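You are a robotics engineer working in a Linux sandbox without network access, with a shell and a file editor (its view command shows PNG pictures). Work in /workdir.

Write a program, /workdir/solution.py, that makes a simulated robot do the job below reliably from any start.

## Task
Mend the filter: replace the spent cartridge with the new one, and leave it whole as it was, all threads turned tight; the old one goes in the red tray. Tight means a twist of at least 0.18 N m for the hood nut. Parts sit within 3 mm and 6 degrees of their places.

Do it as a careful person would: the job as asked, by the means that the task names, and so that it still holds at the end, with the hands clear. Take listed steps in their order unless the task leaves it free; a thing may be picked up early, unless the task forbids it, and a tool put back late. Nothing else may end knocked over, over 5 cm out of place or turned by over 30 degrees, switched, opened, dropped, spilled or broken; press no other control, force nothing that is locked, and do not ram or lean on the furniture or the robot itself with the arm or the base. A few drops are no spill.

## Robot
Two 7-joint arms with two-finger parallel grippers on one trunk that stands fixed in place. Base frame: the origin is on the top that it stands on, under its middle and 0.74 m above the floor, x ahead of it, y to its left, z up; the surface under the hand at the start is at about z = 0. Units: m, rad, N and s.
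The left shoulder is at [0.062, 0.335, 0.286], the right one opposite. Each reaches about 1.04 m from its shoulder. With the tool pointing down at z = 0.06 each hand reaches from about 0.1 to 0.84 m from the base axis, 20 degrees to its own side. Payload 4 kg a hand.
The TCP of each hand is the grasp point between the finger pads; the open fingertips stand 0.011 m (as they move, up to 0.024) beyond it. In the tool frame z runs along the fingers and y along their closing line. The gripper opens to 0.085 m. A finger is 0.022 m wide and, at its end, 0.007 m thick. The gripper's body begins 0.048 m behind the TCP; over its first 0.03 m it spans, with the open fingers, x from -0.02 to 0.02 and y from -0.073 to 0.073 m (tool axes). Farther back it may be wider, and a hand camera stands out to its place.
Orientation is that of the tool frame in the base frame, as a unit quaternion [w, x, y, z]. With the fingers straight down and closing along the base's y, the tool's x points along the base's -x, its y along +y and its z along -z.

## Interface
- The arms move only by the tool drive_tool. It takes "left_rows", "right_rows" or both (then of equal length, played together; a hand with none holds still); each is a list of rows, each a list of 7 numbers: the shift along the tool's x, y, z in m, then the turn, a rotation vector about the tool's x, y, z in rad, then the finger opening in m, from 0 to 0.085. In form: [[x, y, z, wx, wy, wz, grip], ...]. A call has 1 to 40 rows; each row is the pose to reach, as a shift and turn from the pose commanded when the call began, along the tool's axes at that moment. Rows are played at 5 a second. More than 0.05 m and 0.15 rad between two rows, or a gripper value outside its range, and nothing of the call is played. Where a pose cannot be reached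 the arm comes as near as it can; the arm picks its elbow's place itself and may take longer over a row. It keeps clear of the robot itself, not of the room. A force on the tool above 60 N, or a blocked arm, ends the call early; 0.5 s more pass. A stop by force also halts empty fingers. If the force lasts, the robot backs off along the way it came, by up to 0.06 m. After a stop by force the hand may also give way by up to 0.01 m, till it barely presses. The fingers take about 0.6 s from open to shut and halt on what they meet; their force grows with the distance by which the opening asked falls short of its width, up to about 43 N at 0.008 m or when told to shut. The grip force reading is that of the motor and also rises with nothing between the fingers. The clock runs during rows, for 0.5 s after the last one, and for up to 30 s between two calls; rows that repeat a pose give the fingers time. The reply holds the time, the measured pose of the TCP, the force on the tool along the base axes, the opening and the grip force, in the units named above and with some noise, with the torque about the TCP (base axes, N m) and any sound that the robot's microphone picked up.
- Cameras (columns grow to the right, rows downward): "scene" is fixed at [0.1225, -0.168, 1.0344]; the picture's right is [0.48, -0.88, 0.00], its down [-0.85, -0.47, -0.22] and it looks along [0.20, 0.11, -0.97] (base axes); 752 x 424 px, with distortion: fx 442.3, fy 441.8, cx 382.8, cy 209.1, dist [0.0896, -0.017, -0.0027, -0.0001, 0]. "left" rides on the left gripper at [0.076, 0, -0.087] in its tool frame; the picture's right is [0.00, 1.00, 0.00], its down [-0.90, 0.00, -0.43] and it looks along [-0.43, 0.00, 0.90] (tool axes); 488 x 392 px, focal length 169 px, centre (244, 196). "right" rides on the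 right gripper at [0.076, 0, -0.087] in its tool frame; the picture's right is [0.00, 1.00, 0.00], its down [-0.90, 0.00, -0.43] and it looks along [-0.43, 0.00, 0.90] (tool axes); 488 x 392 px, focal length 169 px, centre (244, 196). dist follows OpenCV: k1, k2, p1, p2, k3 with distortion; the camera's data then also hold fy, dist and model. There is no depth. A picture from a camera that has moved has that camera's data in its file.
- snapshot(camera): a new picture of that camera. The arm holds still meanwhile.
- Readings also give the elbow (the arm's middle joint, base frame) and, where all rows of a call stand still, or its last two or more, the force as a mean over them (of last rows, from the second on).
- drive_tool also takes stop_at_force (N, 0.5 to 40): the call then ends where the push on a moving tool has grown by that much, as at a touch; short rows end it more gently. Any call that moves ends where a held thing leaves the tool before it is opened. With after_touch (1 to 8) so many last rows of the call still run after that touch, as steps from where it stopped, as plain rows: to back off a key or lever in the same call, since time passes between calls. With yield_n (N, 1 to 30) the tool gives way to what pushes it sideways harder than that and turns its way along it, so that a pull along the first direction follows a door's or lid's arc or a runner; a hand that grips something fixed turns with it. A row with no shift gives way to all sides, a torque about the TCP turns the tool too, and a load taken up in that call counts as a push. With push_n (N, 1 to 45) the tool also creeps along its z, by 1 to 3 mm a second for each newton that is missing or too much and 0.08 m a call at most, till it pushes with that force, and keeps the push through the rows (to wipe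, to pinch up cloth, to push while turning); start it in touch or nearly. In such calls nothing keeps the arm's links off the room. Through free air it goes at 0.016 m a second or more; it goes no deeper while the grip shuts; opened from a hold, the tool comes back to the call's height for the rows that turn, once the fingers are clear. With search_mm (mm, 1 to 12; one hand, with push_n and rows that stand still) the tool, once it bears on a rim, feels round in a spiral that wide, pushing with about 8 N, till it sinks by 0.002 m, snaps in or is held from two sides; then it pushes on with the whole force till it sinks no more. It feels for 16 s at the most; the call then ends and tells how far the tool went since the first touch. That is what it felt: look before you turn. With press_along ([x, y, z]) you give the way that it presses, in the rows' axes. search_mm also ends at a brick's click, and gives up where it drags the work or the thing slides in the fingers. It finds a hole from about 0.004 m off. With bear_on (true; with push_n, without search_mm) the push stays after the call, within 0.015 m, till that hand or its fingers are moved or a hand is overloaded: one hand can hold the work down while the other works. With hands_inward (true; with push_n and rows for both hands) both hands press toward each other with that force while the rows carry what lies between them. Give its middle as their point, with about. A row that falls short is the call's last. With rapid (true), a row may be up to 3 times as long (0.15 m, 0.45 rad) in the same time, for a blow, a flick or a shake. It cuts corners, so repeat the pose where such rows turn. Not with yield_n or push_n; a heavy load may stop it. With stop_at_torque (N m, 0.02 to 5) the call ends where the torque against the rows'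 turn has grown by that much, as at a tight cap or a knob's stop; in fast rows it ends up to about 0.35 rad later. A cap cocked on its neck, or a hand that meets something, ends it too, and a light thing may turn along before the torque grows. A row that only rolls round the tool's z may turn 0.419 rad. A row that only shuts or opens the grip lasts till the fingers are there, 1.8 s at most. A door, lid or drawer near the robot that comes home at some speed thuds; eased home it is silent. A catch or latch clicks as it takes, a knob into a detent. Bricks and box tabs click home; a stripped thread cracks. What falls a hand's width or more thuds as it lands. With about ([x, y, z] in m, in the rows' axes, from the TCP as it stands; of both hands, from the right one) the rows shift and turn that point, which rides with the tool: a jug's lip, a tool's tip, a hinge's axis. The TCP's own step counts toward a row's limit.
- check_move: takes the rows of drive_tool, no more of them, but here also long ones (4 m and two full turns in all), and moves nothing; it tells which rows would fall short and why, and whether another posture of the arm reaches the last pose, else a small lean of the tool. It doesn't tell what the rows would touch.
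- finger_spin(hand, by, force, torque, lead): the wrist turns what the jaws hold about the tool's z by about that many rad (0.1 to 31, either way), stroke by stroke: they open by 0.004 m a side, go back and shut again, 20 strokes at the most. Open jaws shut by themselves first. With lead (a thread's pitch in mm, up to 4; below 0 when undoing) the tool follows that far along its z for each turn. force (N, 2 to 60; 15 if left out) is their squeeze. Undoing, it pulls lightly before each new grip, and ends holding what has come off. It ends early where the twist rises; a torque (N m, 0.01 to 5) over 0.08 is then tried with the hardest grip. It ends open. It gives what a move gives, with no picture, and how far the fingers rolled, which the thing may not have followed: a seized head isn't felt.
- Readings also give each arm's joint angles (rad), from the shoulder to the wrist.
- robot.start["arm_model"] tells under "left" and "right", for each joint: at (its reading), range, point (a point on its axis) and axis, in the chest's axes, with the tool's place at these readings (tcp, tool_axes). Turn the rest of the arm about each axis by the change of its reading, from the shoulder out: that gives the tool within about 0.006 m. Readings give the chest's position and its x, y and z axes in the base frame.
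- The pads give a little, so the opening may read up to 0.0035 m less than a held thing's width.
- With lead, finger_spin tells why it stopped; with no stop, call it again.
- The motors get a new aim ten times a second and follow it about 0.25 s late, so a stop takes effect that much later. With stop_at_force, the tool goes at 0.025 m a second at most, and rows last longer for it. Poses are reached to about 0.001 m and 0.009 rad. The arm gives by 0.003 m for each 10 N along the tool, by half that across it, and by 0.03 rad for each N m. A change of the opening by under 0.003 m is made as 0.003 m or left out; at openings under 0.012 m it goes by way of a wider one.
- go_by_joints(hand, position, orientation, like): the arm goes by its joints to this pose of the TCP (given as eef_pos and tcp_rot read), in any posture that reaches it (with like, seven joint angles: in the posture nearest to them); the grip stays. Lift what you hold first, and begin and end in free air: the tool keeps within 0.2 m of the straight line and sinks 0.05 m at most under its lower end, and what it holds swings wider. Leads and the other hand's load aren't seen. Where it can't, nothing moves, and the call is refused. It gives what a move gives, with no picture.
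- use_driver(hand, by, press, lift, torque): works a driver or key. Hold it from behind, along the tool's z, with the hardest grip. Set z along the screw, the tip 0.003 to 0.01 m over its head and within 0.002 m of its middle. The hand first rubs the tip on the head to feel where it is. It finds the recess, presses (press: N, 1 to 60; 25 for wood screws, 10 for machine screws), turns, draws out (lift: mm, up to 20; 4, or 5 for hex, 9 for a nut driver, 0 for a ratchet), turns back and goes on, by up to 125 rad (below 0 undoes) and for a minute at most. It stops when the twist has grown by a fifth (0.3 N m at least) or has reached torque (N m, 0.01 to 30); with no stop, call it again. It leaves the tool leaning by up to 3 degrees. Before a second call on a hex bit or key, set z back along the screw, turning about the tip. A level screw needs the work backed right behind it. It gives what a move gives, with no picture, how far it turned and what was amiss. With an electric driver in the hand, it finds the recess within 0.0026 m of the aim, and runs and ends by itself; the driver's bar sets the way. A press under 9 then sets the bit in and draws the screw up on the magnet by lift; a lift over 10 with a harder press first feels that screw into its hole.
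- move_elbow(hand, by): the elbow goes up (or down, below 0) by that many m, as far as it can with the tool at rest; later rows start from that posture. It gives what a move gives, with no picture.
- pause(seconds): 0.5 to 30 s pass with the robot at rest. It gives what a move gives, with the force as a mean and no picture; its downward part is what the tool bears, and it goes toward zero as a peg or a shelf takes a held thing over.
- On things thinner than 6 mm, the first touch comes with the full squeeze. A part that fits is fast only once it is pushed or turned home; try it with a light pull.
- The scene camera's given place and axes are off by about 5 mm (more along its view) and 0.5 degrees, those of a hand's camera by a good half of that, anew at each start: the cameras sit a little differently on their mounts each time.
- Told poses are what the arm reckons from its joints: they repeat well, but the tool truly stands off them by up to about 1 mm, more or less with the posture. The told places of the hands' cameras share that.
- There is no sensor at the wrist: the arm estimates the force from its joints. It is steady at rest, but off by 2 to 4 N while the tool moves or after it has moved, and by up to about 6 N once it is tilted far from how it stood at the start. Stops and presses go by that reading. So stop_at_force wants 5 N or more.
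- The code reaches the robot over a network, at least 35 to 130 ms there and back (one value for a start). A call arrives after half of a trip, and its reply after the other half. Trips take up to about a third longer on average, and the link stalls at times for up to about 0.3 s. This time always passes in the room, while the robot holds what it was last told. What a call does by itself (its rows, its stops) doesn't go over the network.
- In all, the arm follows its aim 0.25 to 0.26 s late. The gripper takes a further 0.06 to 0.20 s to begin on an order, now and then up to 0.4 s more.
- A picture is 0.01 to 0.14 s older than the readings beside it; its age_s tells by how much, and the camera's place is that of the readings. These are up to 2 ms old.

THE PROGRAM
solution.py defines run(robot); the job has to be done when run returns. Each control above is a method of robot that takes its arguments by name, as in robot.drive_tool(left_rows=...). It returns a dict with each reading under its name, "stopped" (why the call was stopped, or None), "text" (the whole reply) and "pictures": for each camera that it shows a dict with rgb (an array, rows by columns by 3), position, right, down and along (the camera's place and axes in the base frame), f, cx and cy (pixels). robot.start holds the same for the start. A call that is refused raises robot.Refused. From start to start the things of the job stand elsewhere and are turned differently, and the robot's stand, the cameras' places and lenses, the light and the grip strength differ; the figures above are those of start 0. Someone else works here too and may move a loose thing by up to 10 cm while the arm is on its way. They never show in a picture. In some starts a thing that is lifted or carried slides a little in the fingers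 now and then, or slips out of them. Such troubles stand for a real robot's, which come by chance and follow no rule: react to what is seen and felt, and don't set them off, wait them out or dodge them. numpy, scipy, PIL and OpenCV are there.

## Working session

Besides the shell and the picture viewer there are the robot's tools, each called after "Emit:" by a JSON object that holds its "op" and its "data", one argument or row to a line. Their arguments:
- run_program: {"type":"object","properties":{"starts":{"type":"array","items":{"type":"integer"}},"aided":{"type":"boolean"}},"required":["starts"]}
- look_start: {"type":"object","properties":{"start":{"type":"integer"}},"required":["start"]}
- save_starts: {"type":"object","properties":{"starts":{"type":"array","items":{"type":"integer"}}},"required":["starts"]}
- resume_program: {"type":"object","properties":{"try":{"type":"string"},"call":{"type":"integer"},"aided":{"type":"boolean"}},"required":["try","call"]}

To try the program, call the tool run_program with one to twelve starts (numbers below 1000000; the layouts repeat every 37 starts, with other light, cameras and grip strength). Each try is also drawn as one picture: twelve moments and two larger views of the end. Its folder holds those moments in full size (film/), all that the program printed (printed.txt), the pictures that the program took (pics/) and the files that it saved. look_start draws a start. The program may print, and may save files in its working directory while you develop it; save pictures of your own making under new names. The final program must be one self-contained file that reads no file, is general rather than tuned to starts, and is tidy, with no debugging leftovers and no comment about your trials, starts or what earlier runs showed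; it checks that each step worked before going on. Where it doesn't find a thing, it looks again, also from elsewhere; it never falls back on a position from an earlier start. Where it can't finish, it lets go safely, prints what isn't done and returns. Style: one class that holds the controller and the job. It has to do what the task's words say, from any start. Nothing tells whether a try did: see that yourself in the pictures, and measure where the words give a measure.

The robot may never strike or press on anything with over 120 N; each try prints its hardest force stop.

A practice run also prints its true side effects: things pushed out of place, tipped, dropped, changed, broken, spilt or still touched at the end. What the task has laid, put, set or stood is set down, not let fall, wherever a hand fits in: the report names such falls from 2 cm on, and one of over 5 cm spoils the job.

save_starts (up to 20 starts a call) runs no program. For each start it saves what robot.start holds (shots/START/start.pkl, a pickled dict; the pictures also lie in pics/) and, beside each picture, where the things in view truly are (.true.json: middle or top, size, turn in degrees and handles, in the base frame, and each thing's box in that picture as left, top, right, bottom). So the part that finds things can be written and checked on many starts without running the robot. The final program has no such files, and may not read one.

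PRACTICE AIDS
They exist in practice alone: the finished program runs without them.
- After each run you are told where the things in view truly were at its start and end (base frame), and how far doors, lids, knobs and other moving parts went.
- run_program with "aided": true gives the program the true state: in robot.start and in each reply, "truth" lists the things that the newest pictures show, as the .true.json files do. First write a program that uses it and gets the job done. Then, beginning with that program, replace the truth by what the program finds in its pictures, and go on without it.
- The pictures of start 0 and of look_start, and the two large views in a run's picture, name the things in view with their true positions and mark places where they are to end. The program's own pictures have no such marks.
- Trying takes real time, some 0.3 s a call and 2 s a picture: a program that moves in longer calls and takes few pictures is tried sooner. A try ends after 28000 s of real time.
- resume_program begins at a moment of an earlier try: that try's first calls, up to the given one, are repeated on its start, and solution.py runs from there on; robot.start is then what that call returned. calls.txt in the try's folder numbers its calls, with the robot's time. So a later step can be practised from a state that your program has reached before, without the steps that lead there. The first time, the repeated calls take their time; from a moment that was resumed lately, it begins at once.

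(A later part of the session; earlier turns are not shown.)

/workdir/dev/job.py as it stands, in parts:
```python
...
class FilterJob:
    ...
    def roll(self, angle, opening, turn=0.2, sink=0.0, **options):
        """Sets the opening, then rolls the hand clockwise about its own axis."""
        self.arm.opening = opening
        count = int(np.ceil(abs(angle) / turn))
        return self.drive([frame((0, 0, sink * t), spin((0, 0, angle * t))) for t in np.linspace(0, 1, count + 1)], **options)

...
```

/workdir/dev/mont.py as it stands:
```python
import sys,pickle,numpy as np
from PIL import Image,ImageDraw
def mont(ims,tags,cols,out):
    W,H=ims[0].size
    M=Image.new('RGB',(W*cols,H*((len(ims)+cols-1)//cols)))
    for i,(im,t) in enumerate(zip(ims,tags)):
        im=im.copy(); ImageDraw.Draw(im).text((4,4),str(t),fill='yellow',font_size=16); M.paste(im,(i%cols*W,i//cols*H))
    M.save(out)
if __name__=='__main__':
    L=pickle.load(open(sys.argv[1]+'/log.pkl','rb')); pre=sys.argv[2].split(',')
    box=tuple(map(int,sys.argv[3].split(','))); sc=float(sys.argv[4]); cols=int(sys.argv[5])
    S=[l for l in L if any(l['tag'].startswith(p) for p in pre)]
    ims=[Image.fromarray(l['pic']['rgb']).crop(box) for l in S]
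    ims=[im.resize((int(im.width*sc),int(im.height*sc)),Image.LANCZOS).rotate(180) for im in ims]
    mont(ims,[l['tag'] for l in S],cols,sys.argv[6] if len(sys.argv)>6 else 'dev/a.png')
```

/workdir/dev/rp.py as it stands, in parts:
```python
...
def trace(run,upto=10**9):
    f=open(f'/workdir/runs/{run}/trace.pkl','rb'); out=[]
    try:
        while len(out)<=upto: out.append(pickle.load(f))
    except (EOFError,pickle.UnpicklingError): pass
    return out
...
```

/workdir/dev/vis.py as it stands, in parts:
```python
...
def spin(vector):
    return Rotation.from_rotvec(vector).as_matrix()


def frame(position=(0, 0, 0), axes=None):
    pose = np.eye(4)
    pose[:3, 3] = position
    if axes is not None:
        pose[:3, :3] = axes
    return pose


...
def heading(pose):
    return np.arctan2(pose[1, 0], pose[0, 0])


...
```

```bash
cd /workdir; sed -n 420,700p dev/job.py; cat dev/devtail.py dev/mk.sh dev/lg.sh dev/rp.py dev/ed.py
```

```text
        starts = before if known else [upright(0.45, 0.1) @ (LEANING if t is self.leaflet else t.seat if t.mounted
                                                              else np.eye(4)) for t in group]
        record = 0.0
        for view in views:
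            for member, pose in zip(group, starts):
                member.pose = pose
            score = search(view, group, view.screens + besides(others, [self.tray]),
                           lead.pose[:2, 3] if radius else None, radius)
            spread = {"leaflet": (0.02, 0, 0, 0, 0, 0), "tray": (0,) * 6}.get(thing.kind, LEVEL)
            fit([view], others + group, [(group, spread)])
            if np.all(np.array([score, lead.fitted]) >= LOOKS[lead.kind].sure) and score + lead.fitted > record:
                record, best = score + lead.fitted, [t.pose for t in group]
        for member, pose in zip(group, best):
            member.pose = pose
        if record and (not known or gap(before[0], lead.pose) > 0.025):
            for member in group:
                member.oriented = False
            if thing.mounted:
                self.home = self.tub.pose
        return record > 0

    def gauge(self, view, thing=None):
        """Measures a part that has hardly moved, and how the held one sits in the fingers."""
        movers = [] if thing is None else [(self.group(thing), (0.003, 0.003, 0, 0, 0, 0.05))]
        carried = self.held is not None and self.held is not thing
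        if carried:
            jaws = Record(shape=None, pose=self.arm.tool)
            movers.append(([jaws, self.held], (0.001, 0.0005, 0.001, 0.005, 0.02, 0.005)))
        fit([view], self.scene(), movers)
        if carried:
            self.take(self.held)
        for group, _ in movers:
            lead = next(t for t in group if t.shape is not None)
            if lead.fitted < 0.3:
                raise RuntimeError(f"the {lead.kind} isn't seen where it should be")

    def hover(self, thing, aim, opening=None):
        """Brings the hand over the pose that aim gives, and follows the part there if it has been moved."""
        for _ in range(6):
            target = aim()
            self.travel(target, opening)
            view = self.look()
            if self.held is not None:
                self.gauge(view)
            if not (self.spot(thing, [view]) or self.spot(thing, [view], 0.14)):
                self.seek(thing)
            elif misfit(aim(), target) < 0.02:
                return
        raise RuntimeError(f"the {thing.kind} doesn't stay where it is")

    def seek(self, thing):
        """Looks for a missing part from higher up, and then from other places."""
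        near = next((t.pose for t in (thing, self.tub) if t.pose is not None), self.arm.tool)
        for turn in (0, 0.5, -0.5):
            out = spin((0, 0, turn)) @ (near[:3, 3] - self.arm.shoulder) * (1, 1, 0)
            place = frame(self.arm.shoulder + out * np.clip(1, *np.array([0.33, 0.55]) / np.linalg.norm(out)))
            for swing in (0, 2.1, -2.1):
                tool = self.over(place, 0.24, swing=swing)
                if self.strain(tool) < np.pi:
                    self.travel(tool, height=0.24)
                    views = [self.look(), make_view(self.robot.snapshot(camera="scene")["pictures"]["scene"])]
                    if self.spot(thing, views, 0.8 if thing.pose is None else 0.2 + 0.4 * abs(turn)):
                        return
        raise RuntimeError(f"the {thing.kind} isn't to be found")

    def read_front(self, thing, views):
        """Turns the model of a keyed part the right way round, if its label shows."""
        yaws = np.arange(0, TURN - 0.1, LOOKS[thing.kind].period)
        shares = [max(label_share(view, self.scene(), thing.kind, turned(thing.pose, yaw)) for view in views) for yaw in yaws]
        if max(shares) > LABELS[thing.kind].least + sorted(shares)[-2]:
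            yaw = yaws[np.argmax(shares)]
            if thing is self.tub:
                self.home = turned(self.home, yaw)
                for other in besides(self.parts, [thing, self.new, self.tray, self.leaflet]):
                    other.seat = upright(yaw=-yaw) @ other.seat
            thing.pose, thing.oriented = turned(thing.pose, yaw), True

    def orient(self, thing):
        """Looks at a keyed part from its sides till its label shows."""
        self.hover(thing, lambda: self.over(thing.pose))
        for yaw in sorted(heading(thing.pose) + np.arange(8) * TURN / 8, key=lambda y: abs(wrap(y - heading(self.arm.tool)))):
            tool = self.over(thing.pose, yaw=yaw) @ frame((0.045, 0, 0))
            if self.strain(tool) < 2.7:
                self.travel(tool)
                view = self.look()
                if self.spot(thing, [view]):
                    self.read_front(thing, [view])
                    if thing.oriented:
                        return
        raise RuntimeError(f"the label of the {thing.kind} isn't to be seen")

    def calibrate(self):
        """Finds how the hand's camera sits on its mount, from views of the filter from all round."""
        if self.tub.pose is None:
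            self.seek(self.tub)
        if not self.tub.oriented:
            self.orient(self.tub)
        views, places = [], []
        for swing in np.linspace(1, -1, 4) * SWING * np.sign(self.swing()):
            self.hover(self.tub, lambda: self.over(self.tub.pose, swing=swing))
            views.append(self.look())
            self.gauge(views[-1], self.tub)
            places.append(self.tub.pose)
        middle = np.mean([pose[:3, 3] for pose in places], 0)
        if max(gap(pose, frame(middle)) for pose in places) > 0.012:
            raise RuntimeError("the filter has been moved")
        shift = np.mean([(middle - pose[:3, 3]) @ view.pose[:3, :3] for view, pose in zip(views, places)], 0)
        for view in views:
            view.pose = view.told @ frame(shift)
        self.shift_filter(frame(middle, self.tub.pose[:3, :3]), self.group(self.tub))
        fit(views, self.scene(), [(self.group(self.tub), LEVEL), (views, (0.003,) * 3 + (0.006,) * 3)], (3, 2, 2, 1.5, 1.5))
        if self.tub.fitted < 0.5:
            raise RuntimeError("the views of the filter don't agree")
        self.arm.mount = np.linalg.inv(views[0].told) @ views[0].pose
        self.surveyed += views

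    # ------------------------------------------------------------ where the hands may go

    def choose_arm(self, *things):
        """Sets an arm that reaches these parts to work, and gets the other one out of its way."""
        places = np.array([t.pose[:3, 3] for t in things if t.pose is not None] or [self.arms[0].tool[:3, 3]])

        def margin(arm):
            reach = np.linalg.norm((places - arm.shoulder)[:, :2], axis=1)
            return min(reach.min() - NEAR, FAR - 0.02 - reach.max(), self.before_leaflet(arm.shoulder * (1, 1, 0)) / 4)

        if self.arm is None or margin(self.arm) < -0.02:
            self.arm = max(self.arms, key=lambda arm: min(margin(arm), 0.03))
        self.stow(besides(self.arms, [self.arm])[0], np.vstack([places, *[t.pose[:3, 3] for t in self.scene()[:-1]]]))
        if self.arm.mount is None:
            self.calibrate()

    def stow(self, idle, places):
        worker = self.arm
        swept = np.vstack([worker.shoulder + t * (places - worker.shoulder) for t in (0.5, 0.75, 1)])[:, :2]

        def distance(place):
            return min(np.linalg.norm(swept - place[:2], axis=1).min(), 0.34)

        options = [idle.shoulder * (1, 1, 0) + spin((0, 0, a)) @ (0.29, 0, 0.36) for a in np.arange(-1.5, 1.55, 0.1)]
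        options = [p for p in options if self.leaflet.pose is not None and self.before_leaflet(p * (1, 1, 0)) > -0.07]
        best = max(options, key=lambda p: distance(p) - 0.05 * np.linalg.norm(p - idle.tool[:3, 3]), default=None)
        if best is not None and distance(idle.tool[:3, 3]) < min(distance(best) - 0.03, 0.28):
            self.arm = idle
            try:
                self.travel(self.over(frame(best), swing=np.clip(self.swing(), -SWING, SWING)), height=best[2])
            finally:
                self.arm = worker

    def before_leaflet(self, point):
        """How far a point lies in front of the leaflet, which leans toward the wall."""
        return 1.0 if self.leaflet.pose is None else apply(np.linalg.inv(self.leaflet.pose), point)[2]

    def room(self, point):
        """How far a point is from the leaflet, the arms' feet and the post between them."""
        posts = np.array([arm.shoulder[:2] for arm in self.arms] + [(0, 0)])
        return min(self.before_leaflet(point), np.linalg.norm(posts - point[:2], axis=1).min() - 0.07)

    def strain(self, tool):
        """How awkward a pose of the tool is: its swing, and more where the camera or a knuckle lacks room."""
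        room = min(self.room(p) for p in apply(tool, [(0.105, 0, -0.08), (0, 0.075, -0.05), (0, -0.075, -0.05)]))
        return abs(self.swing(tool)) + 100 * max(0.02 - room, 0)

    def handiest(self, tools):
        return min(tools, key=self.strain)

    def azimuth(self, pose):
        return np.arctan2(*(pose[:3, 3] - self.arm.shoulder)[1::-1])

    def swing(self, tool=None):
        """How far a pose of the tool, or else the tool as it stands, is rolled from the middle of its range."""
        if tool is None:
            return wrap(self.swing(self.arm.tool) + self.arm.roll) - self.arm.roll
        return wrap(heading(tool) - self.azimuth(tool))

    def over(self, pose, height=HOVER, yaw=None, swing=None):
        """The tool pointing down over a pose, at a yaw or a swing, or else in the handiest way."""
        if yaw is None and swing is None:
            return self.handiest([self.over(pose, height, swing=s) for s in np.linspace(-2, 2, 9)])
        return upright(*pose[:2, 3], height, self.azimuth(pose) + swing if yaw is None else yaw) @ DOWN

    def leaned(self, tool):
        """A pose of the tool, leaning about the TCP as little as it takes for the arm to reach it."""
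        axis = spin((0, 0, self.azimuth(tool))) @ (0, 1, 0)
        for lean in sorted(np.arange(-15, 16) * 0.02, key=abs):
            option = frame(tool[:3, 3], spin(lean * axis) @ tool[:3, :3])
            if NEAR < np.linalg.norm(apply(option, (0, 0, -WRIST)) - self.arm.shoulder) < FAR:
                return option
        raise RuntimeError("that is out of the arm's reach")

    def safe_height(self):
        """The height at which the hand, and what it holds, clears everything on the table."""
        if self.held is None:
            return HOVER
        top = max(apply(t.pose, t.shape.corners)[:, 2].max() for t in besides(self.scene(), [self.held, self.leaflet]))
        hang = self.arm.tool[2, 3] - apply(self.held.pose, self.held.shape.corners)[:, 2].min()
        return max(top + hang + 0.015, HOVER)

    # ------------------------------------------------------------ moving

    def note(self, reply):
        for arm in self.arms:
            turn = Rotation.from_quat(np.roll(reply[arm.name + "_tcp_rot"], -1))
            arm.tool = frame(reply[arm.name + "_eef_pos"], turn.as_matrix())
            arm.width, arm.roll = reply[arm.name + "_width"], arm.sense * reply[arm.name + "_joint angles"][6]
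            arm.twist = reply[arm.name + "_wrist_torque"][2]
        if self.held is not None:
            self.held.pose = self.arm.tool @ self.hold

    def drive(self, poses, **options):
        """Plays poses that are given in the tool's frame, and tells why it was stopped, if it was."""
        rows = [[*map(float, pose[:3, 3]), *map(float, turn), float(self.arm.opening)]
                for pose, turn in zip(poses, self.turns(poses))]
        reply = self.robot.drive_tool(**{self.arm.name + "_rows": rows}, **options)
        self.note(reply)
        if self.held is not None and self.arm.width < GRIPS[self.held.kind].width - 0.003:
            thing, self.held = self.held, None
            if not thing.mounted:
                thing.pose, thing.oriented = upright(*thing.pose[:2, 3], 0, heading(thing.pose)), False
            raise RuntimeError(f"the {thing.kind} slipped out of the fingers")
        return reply["stopped"]

    @staticmethod
    def turns(poses):
        """The poses' rotation vectors, going on past half a turn."""
        turns = np.array([Rotation.from_matrix(pose[:3, :3]).as_rotvec() for pose in poses])
        turns[:, 2] = np.unwrap(turns[:, 2])
        return turns

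    def move(self, target, step=0.04, turn=0.14, **options):
        """Goes straight to a pose, rolling the way that the wrist allows, and tells whether a touch stopped it."""
        for _ in range(4):
            start = self.arm.tool
            yaw = wrap(heading(target) - heading(start))
            if gap(target, start) > 0.02 or abs(yaw) > 0.3:
                yaw = self.swing(target) - self.swing() + wrap(self.azimuth(target) - self.azimuth(start))
            tilt = Rotation.from_matrix(target[:3, :3] @ turned(start, yaw)[:3, :3].T).as_rotvec()
            shift = target[:3, 3] - start[:3, 3]
            count = int(max(np.linalg.norm(shift) / step, (abs(yaw) + np.linalg.norm(tilt)) / turn)) + 1
            way = [frame(start[:3, 3] + t * shift, spin(t * tilt) @ spin((0, 0, t * yaw)) @ start[:3, :3])
                   for t in np.arange(1, count + 1) / count][:int(min(2.9 / turn if abs(yaw) > 2.9 else 39, 39))]
            stopped = self.drive([np.linalg.inv(start) @ pose for pose in way + way[-1:]], **options)
            if stopped and "stop_at_force" in options:
                return True
            if stopped:
                raise RuntimeError(stopped)
            if len(way) == count and np.linalg.norm(self.arm.tool[:3, 3] - target[:3, 3]) < 0.006:
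                return False
        raise RuntimeError("the arm doesn't get to where it should")

    def settle(self, target, within=0.0004):
        """Goes to a pose close by, and corrects what the arm misses."""
        self.move(target, step=0.01)
        for _ in range(4):
            if gap(target, self.arm.tool) < within:
                break
            self.move(frame(target[:3, 3], self.arm.tool[:3, :3]))

    def travel(self, target, opening=None, height=None):
        """Goes over a pose of the tool, by way of a safe height."""
        height = max(self.safe_height(), height or 0)
        if self.arm.tool[2, 3] < height - 0.005:
            self.move(self.leaned(above(self.arm.tool, height)), step=0.02)
        if opening is not None:
            self.arm.opening = opening
        if self.arm.tool[2, 3] > height + 0.03:
            self.move(self.leaned(above(target, self.arm.tool[2, 3])))
        self.move(self.leaned(above(target, height)), step=0.04 if self.held is None else 0.03)


def run(robot):
    FilterJob(robot).run()


# ---- development only
import pickle, time, os, traceback
class Tap:
    def __init__(s, robot):
        s.r = robot; s.start = robot.start; s.Refused = robot.Refused; s.n = 0; s.truth = robot.start.get('truth'); s.t = 0
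        s.f = open('trace.pkl', 'wb'); pickle.dump(('start', {}, robot.start), s.f); s.log = open('log.txt', 'w')
    def __getattr__(s, name):
        def call(**kw):
            s.n += 1
            try: r = getattr(s.r, name)(**kw)
            except s.Refused as e:
                s.P('REFUSED', name, e); pickle.dump((name, kw, str(e)), s.f); raise
            pickle.dump((name, kw, r), s.f); s.f.flush()
            s.t = r.get('time', s.t)
            if name == 'snapshot': s.truth = r.get('truth')
            if name == 'drive_tool':
                h = 'left' if 'left_rows' in kw else 'right'; rows = kw[h + '_rows']
                extra = [l for l in r['text'].split('\n') if not l.startswith(('left', 'right', 'chest', 'time'))]
                s.P('   .', h[0], len(rows), np.round(rows[-1], 4).tolist(), {k: v for k, v in kw.items() if 'rows' not in k} or '', '->', r[h + '_eef_pos'],
                    'w', r[h + '_width'], 'g', r[h + '_grasp_force'], 'F', r[h + '_ft_force'], 'T', r[h + '_wrist_torque'][2], 'j7', r[h + '_joint angles'][6], *extra)
            return r
        return call
    def P(s, *a): print('%d %.1f' % (s.n, s.t), *a, file=s.log, flush=True)
NM = {'tub': 'filter tub', 'hood': 'fan hood', 'nut': 'hood nut', 'tray': 'red tray', 'leaflet': 'fume filter leaflet'}
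MID = {'tub': (0, 0, .033), 'hood': (0, 0, .02), 'nut': (0, 0, .0205), 'new cartridge': (0, .002, .028), 'spent cartridge': (0, .002, .028), 'tray': (0, 0, .004), 'leaflet': (0, .15, 0)}
class Dev(FilterJob):
    def err(s, t):
        if t.pose is None: return t.kind + ' None'
        c = apply(t.pose, MID[t.kind]); out = '%s %s %.1f tilt%.1f f%.2f' % (t.kind[:5], np.round(c * 1e3, 1).tolist(), np.degrees(heading(t.pose)), np.degrees(np.arccos(min(1, t.pose[2, 2]))), getattr(t, 'fitted', 0))
        T = s.robot.truth or []; T = T['things'] if isinstance(T, dict) else T
        T = [x for x in T if x['name'] == NM.get(t.kind, t.kind)]
        if T:
            x = min(T, key=lambda x: np.linalg.norm(c - x.get('centre', x.get('top'))))
            out += ' ERR %s yaw %s tilt %s' % (np.round((c - x.get('centre', x.get('top'))) * 1e3, 1).tolist(), x['yaw'], x.get('tilt'))
        return out
    def spot(s, thing, views, radius=0.0):
        r = super().spot(thing, views, radius)
        s.robot.P('  spot', radius, r, np.round(SCORES[-len(views):], 2), s.err(s.tub if thing.mounted else thing)); return r
    def gauge(s, view, thing=None, *a):
        try: super().gauge(view, thing, *a)
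        finally: s.robot.P('  gauge', s.err(s.tub if thing.mounted else thing) if thing else '', '| held ' + s.err(s.held) if s.held and s.held is not thing else '', '| ' + s.err(a[0]) if a else '')
    def check_seat(s, thing, *a):
        try: super().check_seat(thing, *a)
        finally: s.robot.P('  seat', s.err(thing))
    def calibrate(s):
        super().calibrate(); m = s.arm.mount
        s.robot.P('  mount', s.arm.name, np.round(m[:3, 3] * 1e3, 1), np.round(Rotation.from_matrix(m[:3, :3]).as_rotvec() * 1e3, 1), s.err(s.tub), s.tub.oriented)
    def insist(s, name, step, *things):
        s.robot.P('STEP', name)
        def traced(*a):
            try: step(*a)
            except Exception as e:
                s.robot.P('TROUBLE', e, [f.name for f in traceback.extract_tb(e.__traceback__)][1:]); raise
        r = super().insist(name, traced, *things)
        if os.environ.get('STOP', STOP) == name: raise SystemExit
        return r
SCORES = []; _search = search; STOP = ''
def search(*a):
    SCORES.append(_search(*a)); return SCORES[-1]
def run(robot):
    try: Dev(Tap(robot)).run()
    except SystemExit: pass
#!/bin/bash
# mk.sh [dev [stop-step]]
cd /workdir; cat dev/vis.py dev/job.py > solution.py
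if [ "$1" = dev ]; then sed "s/STOP = ''/STOP = '$2'/" dev/devtail.py >> solution.py; fi
python -m py_compile solution.py && wc -l solution.py
#!/bin/bash
# lg.sh run from to [all]
awk -v a=$2 -v b=$3 '$1>=a && $1<=b' /workdir/runs/$1/log.txt | sed -e "s/{'stop_at_force': \([0-9]*\)}/SF\1/; s/{'push_n': \([0-9]*\)}/P\1/; s/, / /g; s/-0\.0\([] ]\)/0\1/g; s/\([[ ]\)0\.0\([] ]\)/\10\2/g; s/\([[ ]\)0\.0\([] ]\)/\10\2/g; s/\([[ -]\)0\./\1./g; s/  */ /g; s/the commanded pose is now the measured one//; s/stopped in row/STOP/; s/ (.* hand)//" | if [ -z "$4" ]; then grep -v ' \. [lr] '; else cat; fi | cut -c1-${W:-230}
import sys,pickle,io,contextlib,importlib.util,os,numpy as np
sys.path.insert(0,'/workdir/dev')
from PIL import Image
from mont import mont
def trace(run,upto=10**9):
    f=open(f'/workdir/runs/{run}/trace.pkl','rb'); out=[]
    try:
        while len(out)<=upto: out.append(pickle.load(f))
    except (EOFError,pickle.UnpicklingError): pass
    return out
def pics(run,ns,box=(0,0,488,392),sc=1,cols=4,out='/workdir/dev/a.png'):
    T=trace(run,max(ns)); ims=[]
    for n in ns:
        p=list(T[n][2]['pictures'].values())[0]; im=Image.fromarray(p['rgb']).crop(box)
        ims.append(im.resize((int(im.width*sc),int(im.height*sc)),Image.LANCZOS).rotate(180))
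    mont(ims,ns,min(cols,len(ns)),out)
def snaps(run): return [i for i,t in enumerate(trace(run)) if t[0]=='snapshot']
if __name__=='__main__':
    a=sys.argv; box=tuple(map(int,a[3].split(','))) if len(a)>3 else (0,0,488,392)
    pics(a[1],[int(x) for x in a[2].split(',')],box,float(a[4]) if len(a)>4 else 1,int(a[5]) if len(a)>5 else 4)
def edit(path, *pairs):
    s=open(path).read()
    for a,b in zip(pairs[::2],pairs[1::2]):
        assert s.count(a)==1,(s.count(a),a)
        s=s.replace(a,b)
    open(path,'w').write(s)
def between(path,a,b,new):
    s=open(path).read(); assert s.count(a)==1,(s.count(a),a); i=s.index(a); j=s.index(b,i+1)
    open(path,'w').write(s[:i]+new+s[j:])
```

```bash
cd /workdir; for s in 0 7 11 13; do echo == $s; grep -E "STEP|TROUBLE" runs/017_start$s/log.txt | cut -c1-170; done; W=170 dev/lg.sh 017_start7 190 240
```

```text
== 0
0 0.0 STEP find the parts
19 39.1 STEP take the first nut off
89 201.0 STEP take the second nut off
160 357.6 STEP take the hood off
180 385.9 STEP put the spent cartridge in the tray
198 413.5 STEP put the new cartridge in
234 457.2 STEP put the hood on
272 500.1 TROUBLE the hood met something on its way down ['put_on', 'set_down']
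302 529.1 STEP put the first nut on
339 567.8 STEP tighten the first nut
491 781.8 STEP put the second nut on
524 816.4 STEP tighten the second nut
667 1020.2 TROUBLE the hood isn't seen where it should be ['tighten', 'gauge', 'gauge']
690 1045.9 TROUBLE the hood isn't seen where it should be ['tighten', 'gauge', 'gauge']
712 1070.0 STEP set the filter straight
727 1092.0 STEP check the result
== 7
0 0.0 STEP find the parts
23 62.8 TROUBLE the label of the tub isn't to be seen ['survey', 'choose_arm', 'calibrate', 'calibrate', 'orient']
43 107.2 TROUBLE the label of the tub isn't to be seen ['survey', 'choose_arm', 'calibrate', 'calibrate', 'orient']
69 148.8 STEP take the first nut off
131 301.0 STEP take the second nut off
200 458.1 TROUBLE the nut isn't seen where it was put ['put_aside', 'park']
242 495.5 TROUBLE the nut doesn't stay where it is ['put_aside', 'pick', 'grasp', 'hover']
285 534.6 TROUBLE the nut doesn't stay where it is ['put_aside', 'pick', 'grasp', 'hover']
328 573.6 TROUBLE the nut doesn't stay where it is ['put_aside', 'pick', 'grasp', 'hover']
371 612.7 TROUBLE the nut doesn't stay where it is ['put_aside', 'pick', 'grasp', 'hover']
== 11
0 0.0 STEP find the parts
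22 60.4 TROUBLE the label of the tub isn't to be seen ['survey', 'choose_arm', 'calibrate', 'calibrate', 'orient']
54 115.9 STEP take the first nut off
130 285.0 STEP take the second nut off
209 450.3 STEP take the hood off
229 479.3 STEP put the spent cartridge in the tray
253 514.8 STEP put the new cartridge in
305 593.5 STEP put the hood on
340 634.0 TROUBLE the hood met something on its way down ['put_on', 'set_down']
369 661.7 TROUBLE the hood met something on its way down ['put_on', 'set_down']
400 691.3 TROUBLE the hood met something on its way down ['put_on', 'set_down']
426 715.9 TROUBLE the hood met something on its way down ['put_on', 'set_down']
458 748.3 STEP put the first nut on
482 778.2 TROUBLE the nut met something on its way down ['put_on', 'set_down']
512 807.6 TROUBLE the nut met something on its way down ['put_on', 'set_down']
547 841.5 STEP tighten the first nut
691 1049.6 TROUBLE the hood isn't seen where it should be ['tighten', 'gauge', 'gauge']
707 1067.5 TROUBLE the hood isn't seen where it should be ['tighten', 'gauge', 'gauge']
723 1084.0 TROUBLE the hood isn't seen where it should be ['tighten', 'gauge', 'gauge']
742 1103.5 TROUBLE the hood isn't seen where it should be ['tighten', 'gauge', 'gauge']
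763 1125.5 TROUBLE the hood isn't seen where it should be ['tighten', 'gauge', 'gauge']
== 13
0 0.0 STEP find the parts
28 58.8 STEP take the first nut off
100 225.9 STEP take the second nut off
168 381.4 STEP take the hood off
188 410.3 STEP put the spent cartridge in the tray
220 465.1 STEP put the new cartridge in
275 539.1 STEP put the hood on
278 547.8 TROUBLE the fingers met something on their way to the hood ['put_on', 'pick', 'grasp', 'reach_for']
303 581.0 STEP put the first nut on
334 617.3 STEP tighten the first nut
490 837.2 STEP put the second nut on
527 877.7 TROUBLE the nut met something on its way down ['put_on', 'set_down']
559 908.9 TROUBLE the nut met something on its way down ['put_on', 'set_down']
570 921.8 STEP tighten the second nut
713 1130.0 TROUBLE the hood isn't seen where it should be ['tighten', 'gauge', 'gauge']
735 1152.9 TROUBLE the hood isn't seen where it should be ['tighten', 'gauge', 'gauge']
754 1173.5 TROUBLE the hood isn't seen where it should be ['tighten', 'gauge', 'gauge']
775 1195.1 TROUBLE the hood isn't seen where it should be ['tighten', 'gauge', 'gauge']
796 1217.9 TROUBLE the hood isn't seen where it should be ['tighten', 'gauge', 'gauge']
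194 446.9 gauge | held nut [607.0 401.7 120.8] -42.1 tilt0.2 f0.82 ERR [-1.0 .7 -1.2] yaw 38.0 tilt 0 
200 458.1 spot 0 False [.58] nut [606.0 402.6 20.5] -42.1 tilt0.0 f0.19 ERR [-2.0 -.4 -.5] yaw 39.0 tilt 0
200 458.1 TROUBLE the nut isn't seen where it was put ['put_aside' 'park']
203 460.5 spot 0 False [.59] nut [606.0 402.6 20.5] -42.1 tilt0.0 f0.21 ERR [-2.0 -.4 -.5] yaw 39.0 tilt 0
203 460.5 spot .14 False [.65] nut [606.0 402.6 20.5] -42.1 tilt0.0 f0.12 ERR [-2.0 -.4 -.5] yaw 39.0 tilt 0
207 463.6 spot .2 True [.66 .77] nut [604.9 402.2 20.5] -42.0 tilt0.0 f0.81 ERR [-3.1 -.8 -.5] yaw 39.0 tilt 0
210 466.6 spot 0 False [.57] nut [604.9 402.2 20.5] -42.0 tilt0.0 f0.21 ERR [-3.1 -.8 -.5] yaw 39.0 tilt 0
210 466.6 spot .14 False [.67] nut [604.9 402.2 20.5] -42.0 tilt0.0 f0.21 ERR [-3.1 -.8 -.5] yaw 39.0 tilt 0
214 470.0 spot .2 True [.65 .77] nut [604.9 402.3 20.5] -42.0 tilt0.0 f0.84 ERR [-3.1 -.7 -.5] yaw 39.0 tilt 0
217 473.0 spot 0 False [.58] nut [604.9 402.3 20.5] -42.0 tilt0.0 f0.91 ERR [-3.1 -.7 -.5] yaw 39.0 tilt 0
217 473.0 spot .14 False [.65] nut [604.9 402.3 20.5] -42.0 tilt0.0 f0.14 ERR [-3.1 -.7 -.5] yaw 39.0 tilt 0
221 476.4 spot .2 True [.66 .77] nut [605.0 402.2 20.5] -42.0 tilt0.0 f0.85 ERR [-3.0 -.8 -.5] yaw 39.0 tilt 0
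224 479.4 spot 0 False [.58] nut [605.0 402.2 20.5] -42.0 tilt0.0 f0.88 ERR [-3.0 -.8 -.5] yaw 39.0 tilt 0
224 479.4 spot .14 False [.67] nut [605.0 402.2 20.5] -42.0 tilt0.0 f0.21 ERR [-3.0 -.8 -.5] yaw 39.0 tilt 0
228 482.8 spot .2 True [.67 .78] nut [604.9 402.2 20.5] -42.0 tilt0.0 f0.83 ERR [-3.1 -.8 -.5] yaw 39.0 tilt 0
231 485.7 spot 0 False [.58] nut [604.9 402.2 20.5] -42.0 tilt0.0 f0.88 ERR [-3.1 -.8 -.5] yaw 39.0 tilt 0
231 485.7 spot .14 False [.67] nut [604.9 402.2 20.5] -42.0 tilt0.0 f0.15 ERR [-3.1 -.8 -.5] yaw 39.0 tilt 0
235 489.1 spot .2 True [.65 .77] nut [604.9 402.2 20.5] -42.0 tilt0.0 f0.81 ERR [-3.1 -.8 -.5] yaw 39.0 tilt 0
238 492.1 spot 0 False [.58] nut [604.9 402.2 20.5] -42.0 tilt0.0 f0.88 ERR [-3.1 -.8 -.5] yaw 39.0 tilt 0
238 492.1 spot .14 False [.66] nut [604.9 402.2 20.5] -42.0 tilt0.0 f0.22 ERR [-3.1 -.8 -.5] yaw 39.0 tilt 0
```

```bash
cd /workdir; python dev/rp.py 017_start7 200,203,207,217 0,0,488,392 1.4 2
```

```text
(no output)
```

View /workdir/dev/a.png

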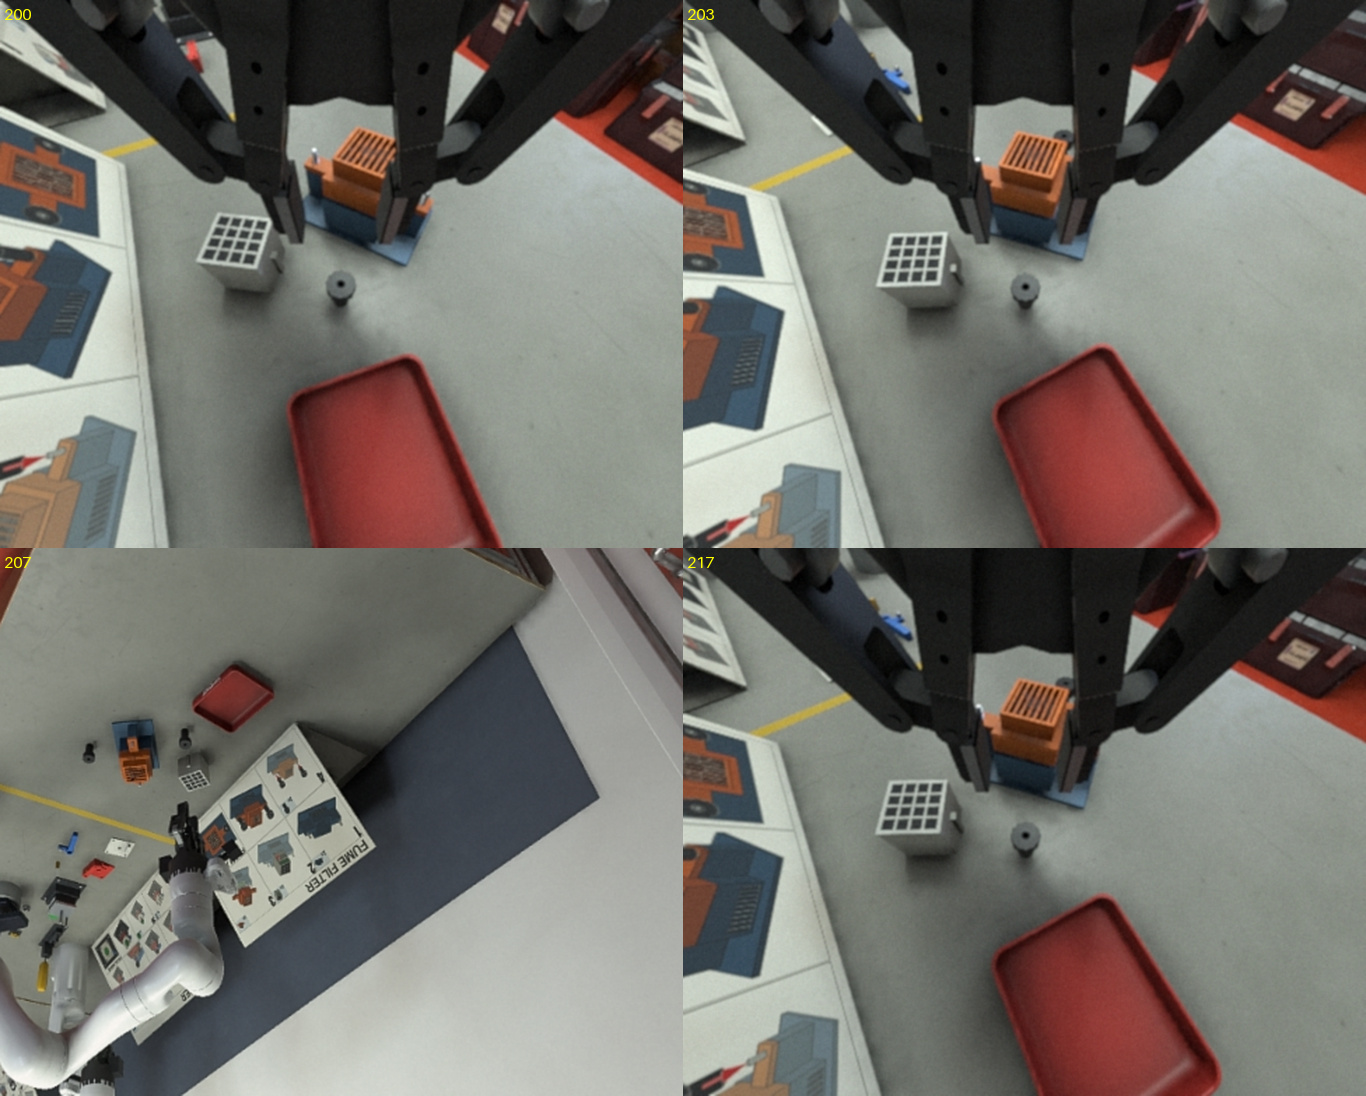

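```bash
cd /workdir; cat > dev/t10.py <<'E'
import sys; sys.path.insert(0,'/workdir/dev')
from rp import *; from vis import *
for run in sys.argv[1:]:
    T=trace(run,400)
    D=[t for t in T if t[0]=='drive_tool' and isinstance(t[2],dict)]
    h='left' if 'left_rows' in D[-1][1] else 'right'; idle='right' if h=='left' else 'left'
    P=np.array([t[2][idle+'_eef_pos'] for t in D[20:]]); print(run,'idle std mm',P.std(0)*1e3)
    S=[];last=None
    for t in T:
        if t[0]=='drive_tool' and isinstance(t[2],dict): last=t[2]
        if t[0]=='snapshot' and last is not None and h in t[2]['pictures']:
            p=t[2]['pictures'][h]
            told=frame(p['position'],Rotation.from_matrix(np.array([p['right'],p['down'],p['along']]).T).as_matrix())
            tool=frame(last[h+'_eef_pos'],Rotation.from_quat(np.roll(last[h+'_tcp_rot'],-1)).as_matrix())
            c=np.linalg.inv(tool)@told; S.append(np.r_[c[:3,3]*1e3,Rotation.from_matrix(c[:3,:3]).as_rotvec()*1e3])
    S=np.array(S); print(h,len(S),S.mean(0).round(2),S.std(0).round(2))
print(T[0][2].keys()); print({k:v for k,v in list(T[0][2]['pictures'].values())[1].items() if k!='rgb'})
print([t[2] for t in T if t[0]=='snapshot'][3].keys(), [t[2] for t in T if t[0]=='snapshot'][3]['text'])
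E
python dev/t10.py 017_start0 017_start7 017_start11 017_start13
```

```text
017_start0 idle std mm [154.79302082  89.6627678    1.85844636]
left 98 [ 7.62000e+01 -6.00000e-02 -8.78400e+01 -3.48780e+02 -3.49130e+02
  1.54179e+03] [0.43 0.51 0.18 1.71 1.48 1.08]
017_start7 idle std mm [0.02170124 0.02510024 0.03019362]
left 106 [ 7.65000e+01 -3.00000e-02 -8.76000e+01 -3.48160e+02 -3.48920e+02
  1.54272e+03] [0.44 0.34 0.18 1.3  1.13 1.04]
017_start11 idle std mm [0.04959339 0.03365552 0.02340869]
right 105 [ 7.65400e+01 -1.60000e-01 -8.65700e+01 -3.48440e+02 -3.48150e+02
  1.54267e+03] [0.53 0.61 0.22 1.82 2.08 1.07]
017_start13 idle std mm [  2.22361877 148.3393881   59.64660647]
left 95 [ 7.64000e+01 -2.00000e-02 -8.80200e+01 -3.49060e+02 -3.48870e+02
  1.54217e+03] [0.58 0.54 0.17 1.67 1.55 1.15]
dict_keys(['stopped', 'text', 'time', 'left_eef_pos', 'left_tcp_rot', 'left_ft_force', 'left_wrist_torque', 'left_width', 'left_grasp_force', 'left_joint angles', 'left_elbow', 'right_eef_pos', 'right_tcp_rot', 'right_ft_force', 'right_wrist_torque', 'right_width', 'right_grasp_force', 'right_joint angles', 'right_elbow', 'chest position', 'chest axes', 'truth', 'pictures', 'arm_model'])
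{'position': array([ 0.3726, -0.3049,  0.3488]), 'right': array([-4.0e-04,  1.0e+00,  1.6e-03]), 'down': array([ 9.031e-01, -3.000e-04,  4.295e-01]), 'along': array([ 0.4295,  0.0015, -0.9031]), 'f': 169.2, 'cx': 244.0, 'cy': 196.0, 'age_s': 0.099}
dict_keys(['stopped', 'text', 'taken', 'truth', 'pictures']) taken
```

```bash
cd /workdir; cat > dev/t11.py <<'E'
import sys; sys.path.insert(0,'/workdir/dev')
from rp import *; from vis import *
np.set_printoptions(suppress=True,linewidth=200)
run,h,a,b=sys.argv[1],sys.argv[2],int(sys.argv[3]),int(sys.argv[4])
T=trace(run,b)
def told(p): return frame(p['position'],Rotation.from_matrix(np.array([p['right'],p['down'],p['along']]).T).as_matrix())
def tool(r,h): return frame(r[h+'_eef_pos'],Rotation.from_quat(np.roll(r[h+'_tcp_rot'],-1)).as_matrix())
for hh in('left','right'):
    c=np.linalg.inv(tool(T[0][2],hh))@told(T[0][2]['pictures'][hh]); print(hh,c[:3,3]*1e3,Rotation.from_matrix(c[:3,:3]).as_rotvec()*1e3)
    if hh==h: C=c
for i in range(a,b):
    n,kw,r=T[i]
    if n=='snapshot' and h in r['pictures']: t=told(r['pictures'][h])@np.linalg.inv(C); x='pic'
    elif n=='drive_tool': t=tool(r,h); x='t%.1f '%r['time']+str(np.round(np.array(kw[h+'_rows'][-1])*1e3,1))+str(len(kw[h+'_rows']))
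    else: continue
    print(i,(t[:3,3]*1e3).round(1),(t[:2,2]*1e3).round(1),round(heading(t)*1e3,1),x)
E
python dev/t11.py 017_start11 right 305 345
```

```text
left [ 77.22424575   0.27575425 -87.95424849] [-349.46994995 -351.55976356 1542.71015853]
right [ 75.5          0.52699877 -86.501227  ] [-350.89563647 -350.32433745 1542.72088442]
305 [481.7  50.  136.5] [2.5 2.2] 1613.3 pic
306 [320.9 -38.5 140.2] [ 1.  -1.7] 1072.3 t595.7 [ -80.3 -163.8   -4.     1.9   -2.7  539.1   80. ]6
307 [322.  -37.  139.8] [2.9 1.7] 1071.7 pic
308 [320.  -39.   26.5] [-1.7 -1. ] 1072.3 t601.4 [ -0.5  -0.3 113.8   1.7  -2.9  -3.6  80. ]24
309 [320.7 -37.3  26.6] [2.  0.8] 1072.5 pic
310 [320.9 -37.8  25.6] [-9.6 -3.4] 1070.6 t602.7 [ 1.3  0.4  0.6  1.4 -1.6  1.2 80. ]2
311 [321.9 -36.7  26.7] [-8.9 -0.6] 1072.3 t603.7 [ 1.6  0.  -0.4 -0.   0.  -0.  80. ]2
312 [321.8 -36.8  26.8] [-8.9 -0.6] 1072.3 t605.4 [ 0.  0.  0.  0.  0.  0. 54.]1
313 [323.  -35.1  26.6] [-5.2  0.8] 1072.1 pic
314 [321.9 -36.1 140. ] [-8.9 -0.6] 1072.3 t608.4 [  -0.2   -0.6 -113.4   -0.    -0.    -0.    54. ]11
315 [484.4  49.8 140.3] [-0.1  6. ] 48.0 t610.8 [ 152.7  102.4   -1.5    5.     7.7 1027.    54. ]9
316 [486.3  50.8 140.1] [5.3 5.8] 48.7 pic
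317 [482.2  47.8  99.8] [-0.1  4. ] 48.0 t613.0 [-2.3  1.7 40.5  0.5 -0.8 -3.5 54. ]6
318 [484.4  49.2  99.5] [-0.1  6. ] 48.0 t614.0 [ 2.1 -1.3  0.2  0.   0.  -0.  54. ]2
319 [486.3  50.3  99.2] [4.6 5.5] 49.5 pic
320 [481.4  47.1 100.5] [-0.1  6. ] 32.0 t615.3 [-2.9  1.7 -0.6 -0.6  2.8 22.3 54. ]2
321 [484.   48.7  99.1] [-0.1  6. ] 32.0 t616.5 [ 2.1 -1.2  0.7 -0.  -0.  -0.  54. ]2
322 [482.8  48.9  99.9] [-0.1  6. ] 32.0 t617.5 [-0.5  0.3 -0.7 -0.  -0.  -0.  54. ]2
323 [483.9  47.6  99.5] [-0.1  6. ] 32.0 t618.5 [ 0.7  0.5  0.1 -0.  -0.  -0.  54. ]2
324 [483.9  48.9 100.4] [-0.1  6. ] 32.0 t619.5 [-0.4 -0.8 -0.3 -0.  -0.  -0.  54. ]2
325 [485.7  49.9  99.9] [4.9 5.2] 32.1 pic
326 [482.1  46.7  99.7] [1.9 6. ] 22.0 t620.8 [-2.1  1.6  0.  -1.2  2.9  1.8 54. ]2
327 [482.7  48.5 100.5] [1.9 6. ] 22.0 t621.8 [ 1.6 -1.5 -0.2  0.  -0.   0.  54. ]2
328 [483.7  48.6 100.2] [1.9 6. ] 22.0 t622.8 [ 1.   0.3  0.6  0.  -0.   0.  54. ]2
329 [485.7  49.4  99.9] [5.8 6.3] 23.4 pic
330 [482.2  46.9 100.6] [1.9 6. ] 32.0 t624.1 [-2.   1.5 -0.1 -2.6  2.  -9.  54. ]2
331 [483.7  47.3  99.5] [1.9 6. ] 32.0 t625.1 [ 1.6 -0.9  0.7 -0.  -0.   0.  54. ]2
332 [483.5  48.4  99. ] [1.9 6. ] 32.0 t626.1 [ 0.1 -0.6 -0.4 -0.  -0.   0.  54. ]2
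333 [484.7  48.3 100.4] [1.9 6. ] 32.0 t627.1 [ 0.3  0.5 -0.9 -0.  -0.   0.  54. ]2
334 [483.7  47.   99.7] [1.9 6. ] 32.0 t628.1 [-0.9  0.4  0.5 -0.  -0.   0.  54. ]2
335 [485.3  48.1  99.6] [5.3 6.3] 32.0 pic
336 [481.3  47.  100.5] [10.1 -3.8] 40.0 t629.4 [-1.8  0.  -0.3 -3.1  1.9 -2.9 54. ]2
337 [483.4  48.1  99.2] [10.1 -3.8] 40.0 t630.4 [ 2.2 -0.9  0.6  0.   0.   0.  54. ]2
338 [485.1  49.   99.1] [14.9 -2.3] 40.9 pic
339 [484.1  48.6  95.3] [ 0. -2.] 42.0 t632.5 [-0.4 -0.1 27.2  0.  -0.   0.  54. ]15
340 [483.9  48.5  95.6] [ 6.1 -3.9] 42.0 t634.0 [ 1.1 -0.4 23.4 -0.9 14.8  1.1 54. ]13
341 [483.6  48.6 139.9] [ 8.  -1.8] 42.0 t635.6 [  0.3   0.2 -44.4   0.   -0.    0.   54. ]5
342 [484.5  47.5 140. ] [ 8.  -1.8] 42.0 t636.6 [ 0.4  1.1 -0.1  4.6 -0.2 -2.8 54. ]2
343 [486.3  48.4 139.7] [13.3 -0.5] 42.0 pic
344 [482.1  48.2  99.7] [7.8 8.2] 42.0 t638.8 [-2.5 -1.  40.   3.6 -5.1 -3.5 54. ]6
```

```bash
cd /workdir; cat > dev/t12.py <<'E'
import sys; sys.path.insert(0,'/workdir/dev')
from rp import *; from vis import *
np.set_printoptions(suppress=True,linewidth=200,precision=2)
def told(p): return frame(p['position'],Rotation.from_matrix(np.array([p['right'],p['down'],p['along']]).T).as_matrix())
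def tool(r,h): return frame(r[h+'_eef_pos'],Rotation.from_quat(np.roll(r[h+'_tcp_rot'],-1)).as_matrix())
for run in sys.argv[1:]:
    T=trace(run,560)
    D=[t for t in T if t[0]=='drive_tool' and isinstance(t[2],dict)]
    h='left' if 'left_rows' in D[-1][1] else 'right'
    A=[];B=[];last=None;RR=[];res=[]
    for i,t in enumerate(T):
        if t[0]=='drive_tool' and isinstance(t[2],dict):
            if h+'_rows' in t[1] and last is not None and not t[2]['stopped']:
                row=np.array(t[1][h+'_rows'][-1]); a,b=tool(last,h),tool(t[2],h)
                d=np.linalg.inv(a)@b
                res.append(np.r_[i,np.linalg.norm(row[:3])*1e3,np.linalg.norm(row[3:6])*1e3,(a[:3,:3]@(d[:3,3]-row[:3]))*1e3,a[:3,:3]@Rotation.from_matrix(d[:3,:3]@spin(row[3:6]).T).as_rotvec()*1e3,len(t[1])-1,len(t[1][h+'_rows'])])
            last=t[2]
        if t[0]=='snapshot' and last is not None and h in t[2]['pictures']:
            c=told(t[2]['pictures'][h]); o=tool(last,h)
            A.append(np.c_[o[:3,:3],np.eye(3)[:,:2]]); B.append((c[:3,3]-o[:3,3])*1e3)
            RR.append(o[:3,:3]@Rotation.from_matrix(o[:3,:3].T@c[:3,:3]@spin((-.3488,-.3488,1.5425)).T).as_rotvec()*1e3)
    A=np.vstack(A)
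    for Y in (np.concatenate(B),np.concatenate(RR)):
        x=np.linalg.lstsq(A,Y,rcond=None)[0]; print(run,x,(Y-A@x).reshape(-1,3).std(0))
    res=np.array(res); sm=res[(res[:,1]<5)&(res[:,1]>0)&(res[:,2]<40)&(res[:,9]==0)]
    print(' small moves',len(sm),sm[:,3:9].std(0))
    pr=[(a[3:6],b[3:6]) for a,b in zip(sm,sm[1:]) if b[0]-a[0]<=2]; pr=np.array(pr)
    print(' lag1',[(np.corrcoef(pr[:,0,k],pr[:,1,k])[0,1]).round(2) for k in range(3)],len(pr))
    for lo,hi in((0,.3),(.3,.6),(.6,1),(1,2),(2,5)):
        s=sm[(sm[:,1]>lo)&(sm[:,1]<=hi)]; print('  shift',lo,hi,len(s),s[:,3:6].std(0) if len(s) else '')
    for lo,hi in((-1,.01),(.01,2),(2,5),(5,10),(10,40)):
        s=sm[(sm[:,2]>lo)&(sm[:,2]<=hi)]; print('  turn',lo,hi,len(s),s[:,6:9].std(0) if len(s) else '')
E
python dev/t12.py 017_start0 017_start11 017_start13
```

```text
017_start0 [ 76.32  -0.01 -87.84   0.17   0.59] [0.2  0.18 0.16]
017_start0 [ 0.02 -0.22 -0.65  0.51 -1.56] [0.83 0.83 1.05]
 small moves 172 [0.43 0.42 0.44 2.45 2.1  2.35]
 lag1 [np.float64(-0.45), np.float64(-0.38), np.float64(-0.58)] 115
  shift 0 0.3 0 
  shift 0.3 0.6 17 [0.38 0.44 0.48]
  shift 0.6 1 59 [0.49 0.45 0.42]
  shift 1 2 86 [0.37 0.41 0.46]
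  shift 2 5 10 [0.5  0.25 0.24]
  turn -1 0.01 104 [0.91 0.84 0.43]
  turn 0.01 2 3 [2.11 1.08 0.48]
  turn 2 5 24 [3.94 2.95 3.43]
  turn 5 10 33 [3.69 3.57 3.95]
  turn 10 40 8 [3.3  2.47 3.56]
017_start11 [ 76.31  -0.05 -86.57   0.72   0.37] [0.19 0.21 0.22]
017_start11 [-0.18 -0.12  0.16  0.39 -2.3 ] [0.76 0.85 0.92]
 small moves 227 [0.46 0.43 0.42 2.26 2.23 2.09]
 lag1 [np.float64(-0.5), np.float64(-0.5), np.float64(-0.44)] 176
  shift 0 0.3 3 [0.22 0.3  0.1 ]
  shift 0.3 0.6 19 [0.49 0.46 0.36]
  shift 0.6 1 70 [0.44 0.51 0.44]
  shift 1 2 93 [0.47 0.36 0.41]
  shift 2 5 42 [0.42 0.41 0.45]
  turn -1 0.01 150 [0.89 0.75 0.4 ]
  turn 0.01 2 2 [0.4  1.52 1.86]
  turn 2 5 24 [2.47 4.09 3.76]
  turn 5 10 38 [3.81 3.79 3.35]
  turn 10 40 13 [4.14 2.52 3.14]
017_start13 [ 76.31  -0.   -88.04   0.27  -0.72] [0.19 0.18 0.16]
017_start13 [ 0.04  0.07 -0.3   1.26  1.15] [0.86 0.72 1.09]
 small moves 155 [0.48 0.43 0.41 1.88 1.85 2.35]
 lag1 [np.float64(-0.53), np.float64(-0.54), np.float64(-0.52)] 107
  shift 0 0.3 1 [0. 0. 0.]
  shift 0.3 0.6 20 [0.46 0.41 0.42]
  shift 0.6 1 68 [0.51 0.46 0.41]
  shift 1 2 64 [0.43 0.42 0.41]
  shift 2 5 2 [0.61 0.05 0.05]
  turn -1 0.01 97 [0.45 0.41 1.01]
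  turn 0.01 2 1 [0. 0. 0.]
  turn 2 5 19 [2.81 2.6  3.54]
  turn 5 10 34 [3.17 3.21 3.61]
  turn 10 40 4 [2.27 1.67 3.83]
```

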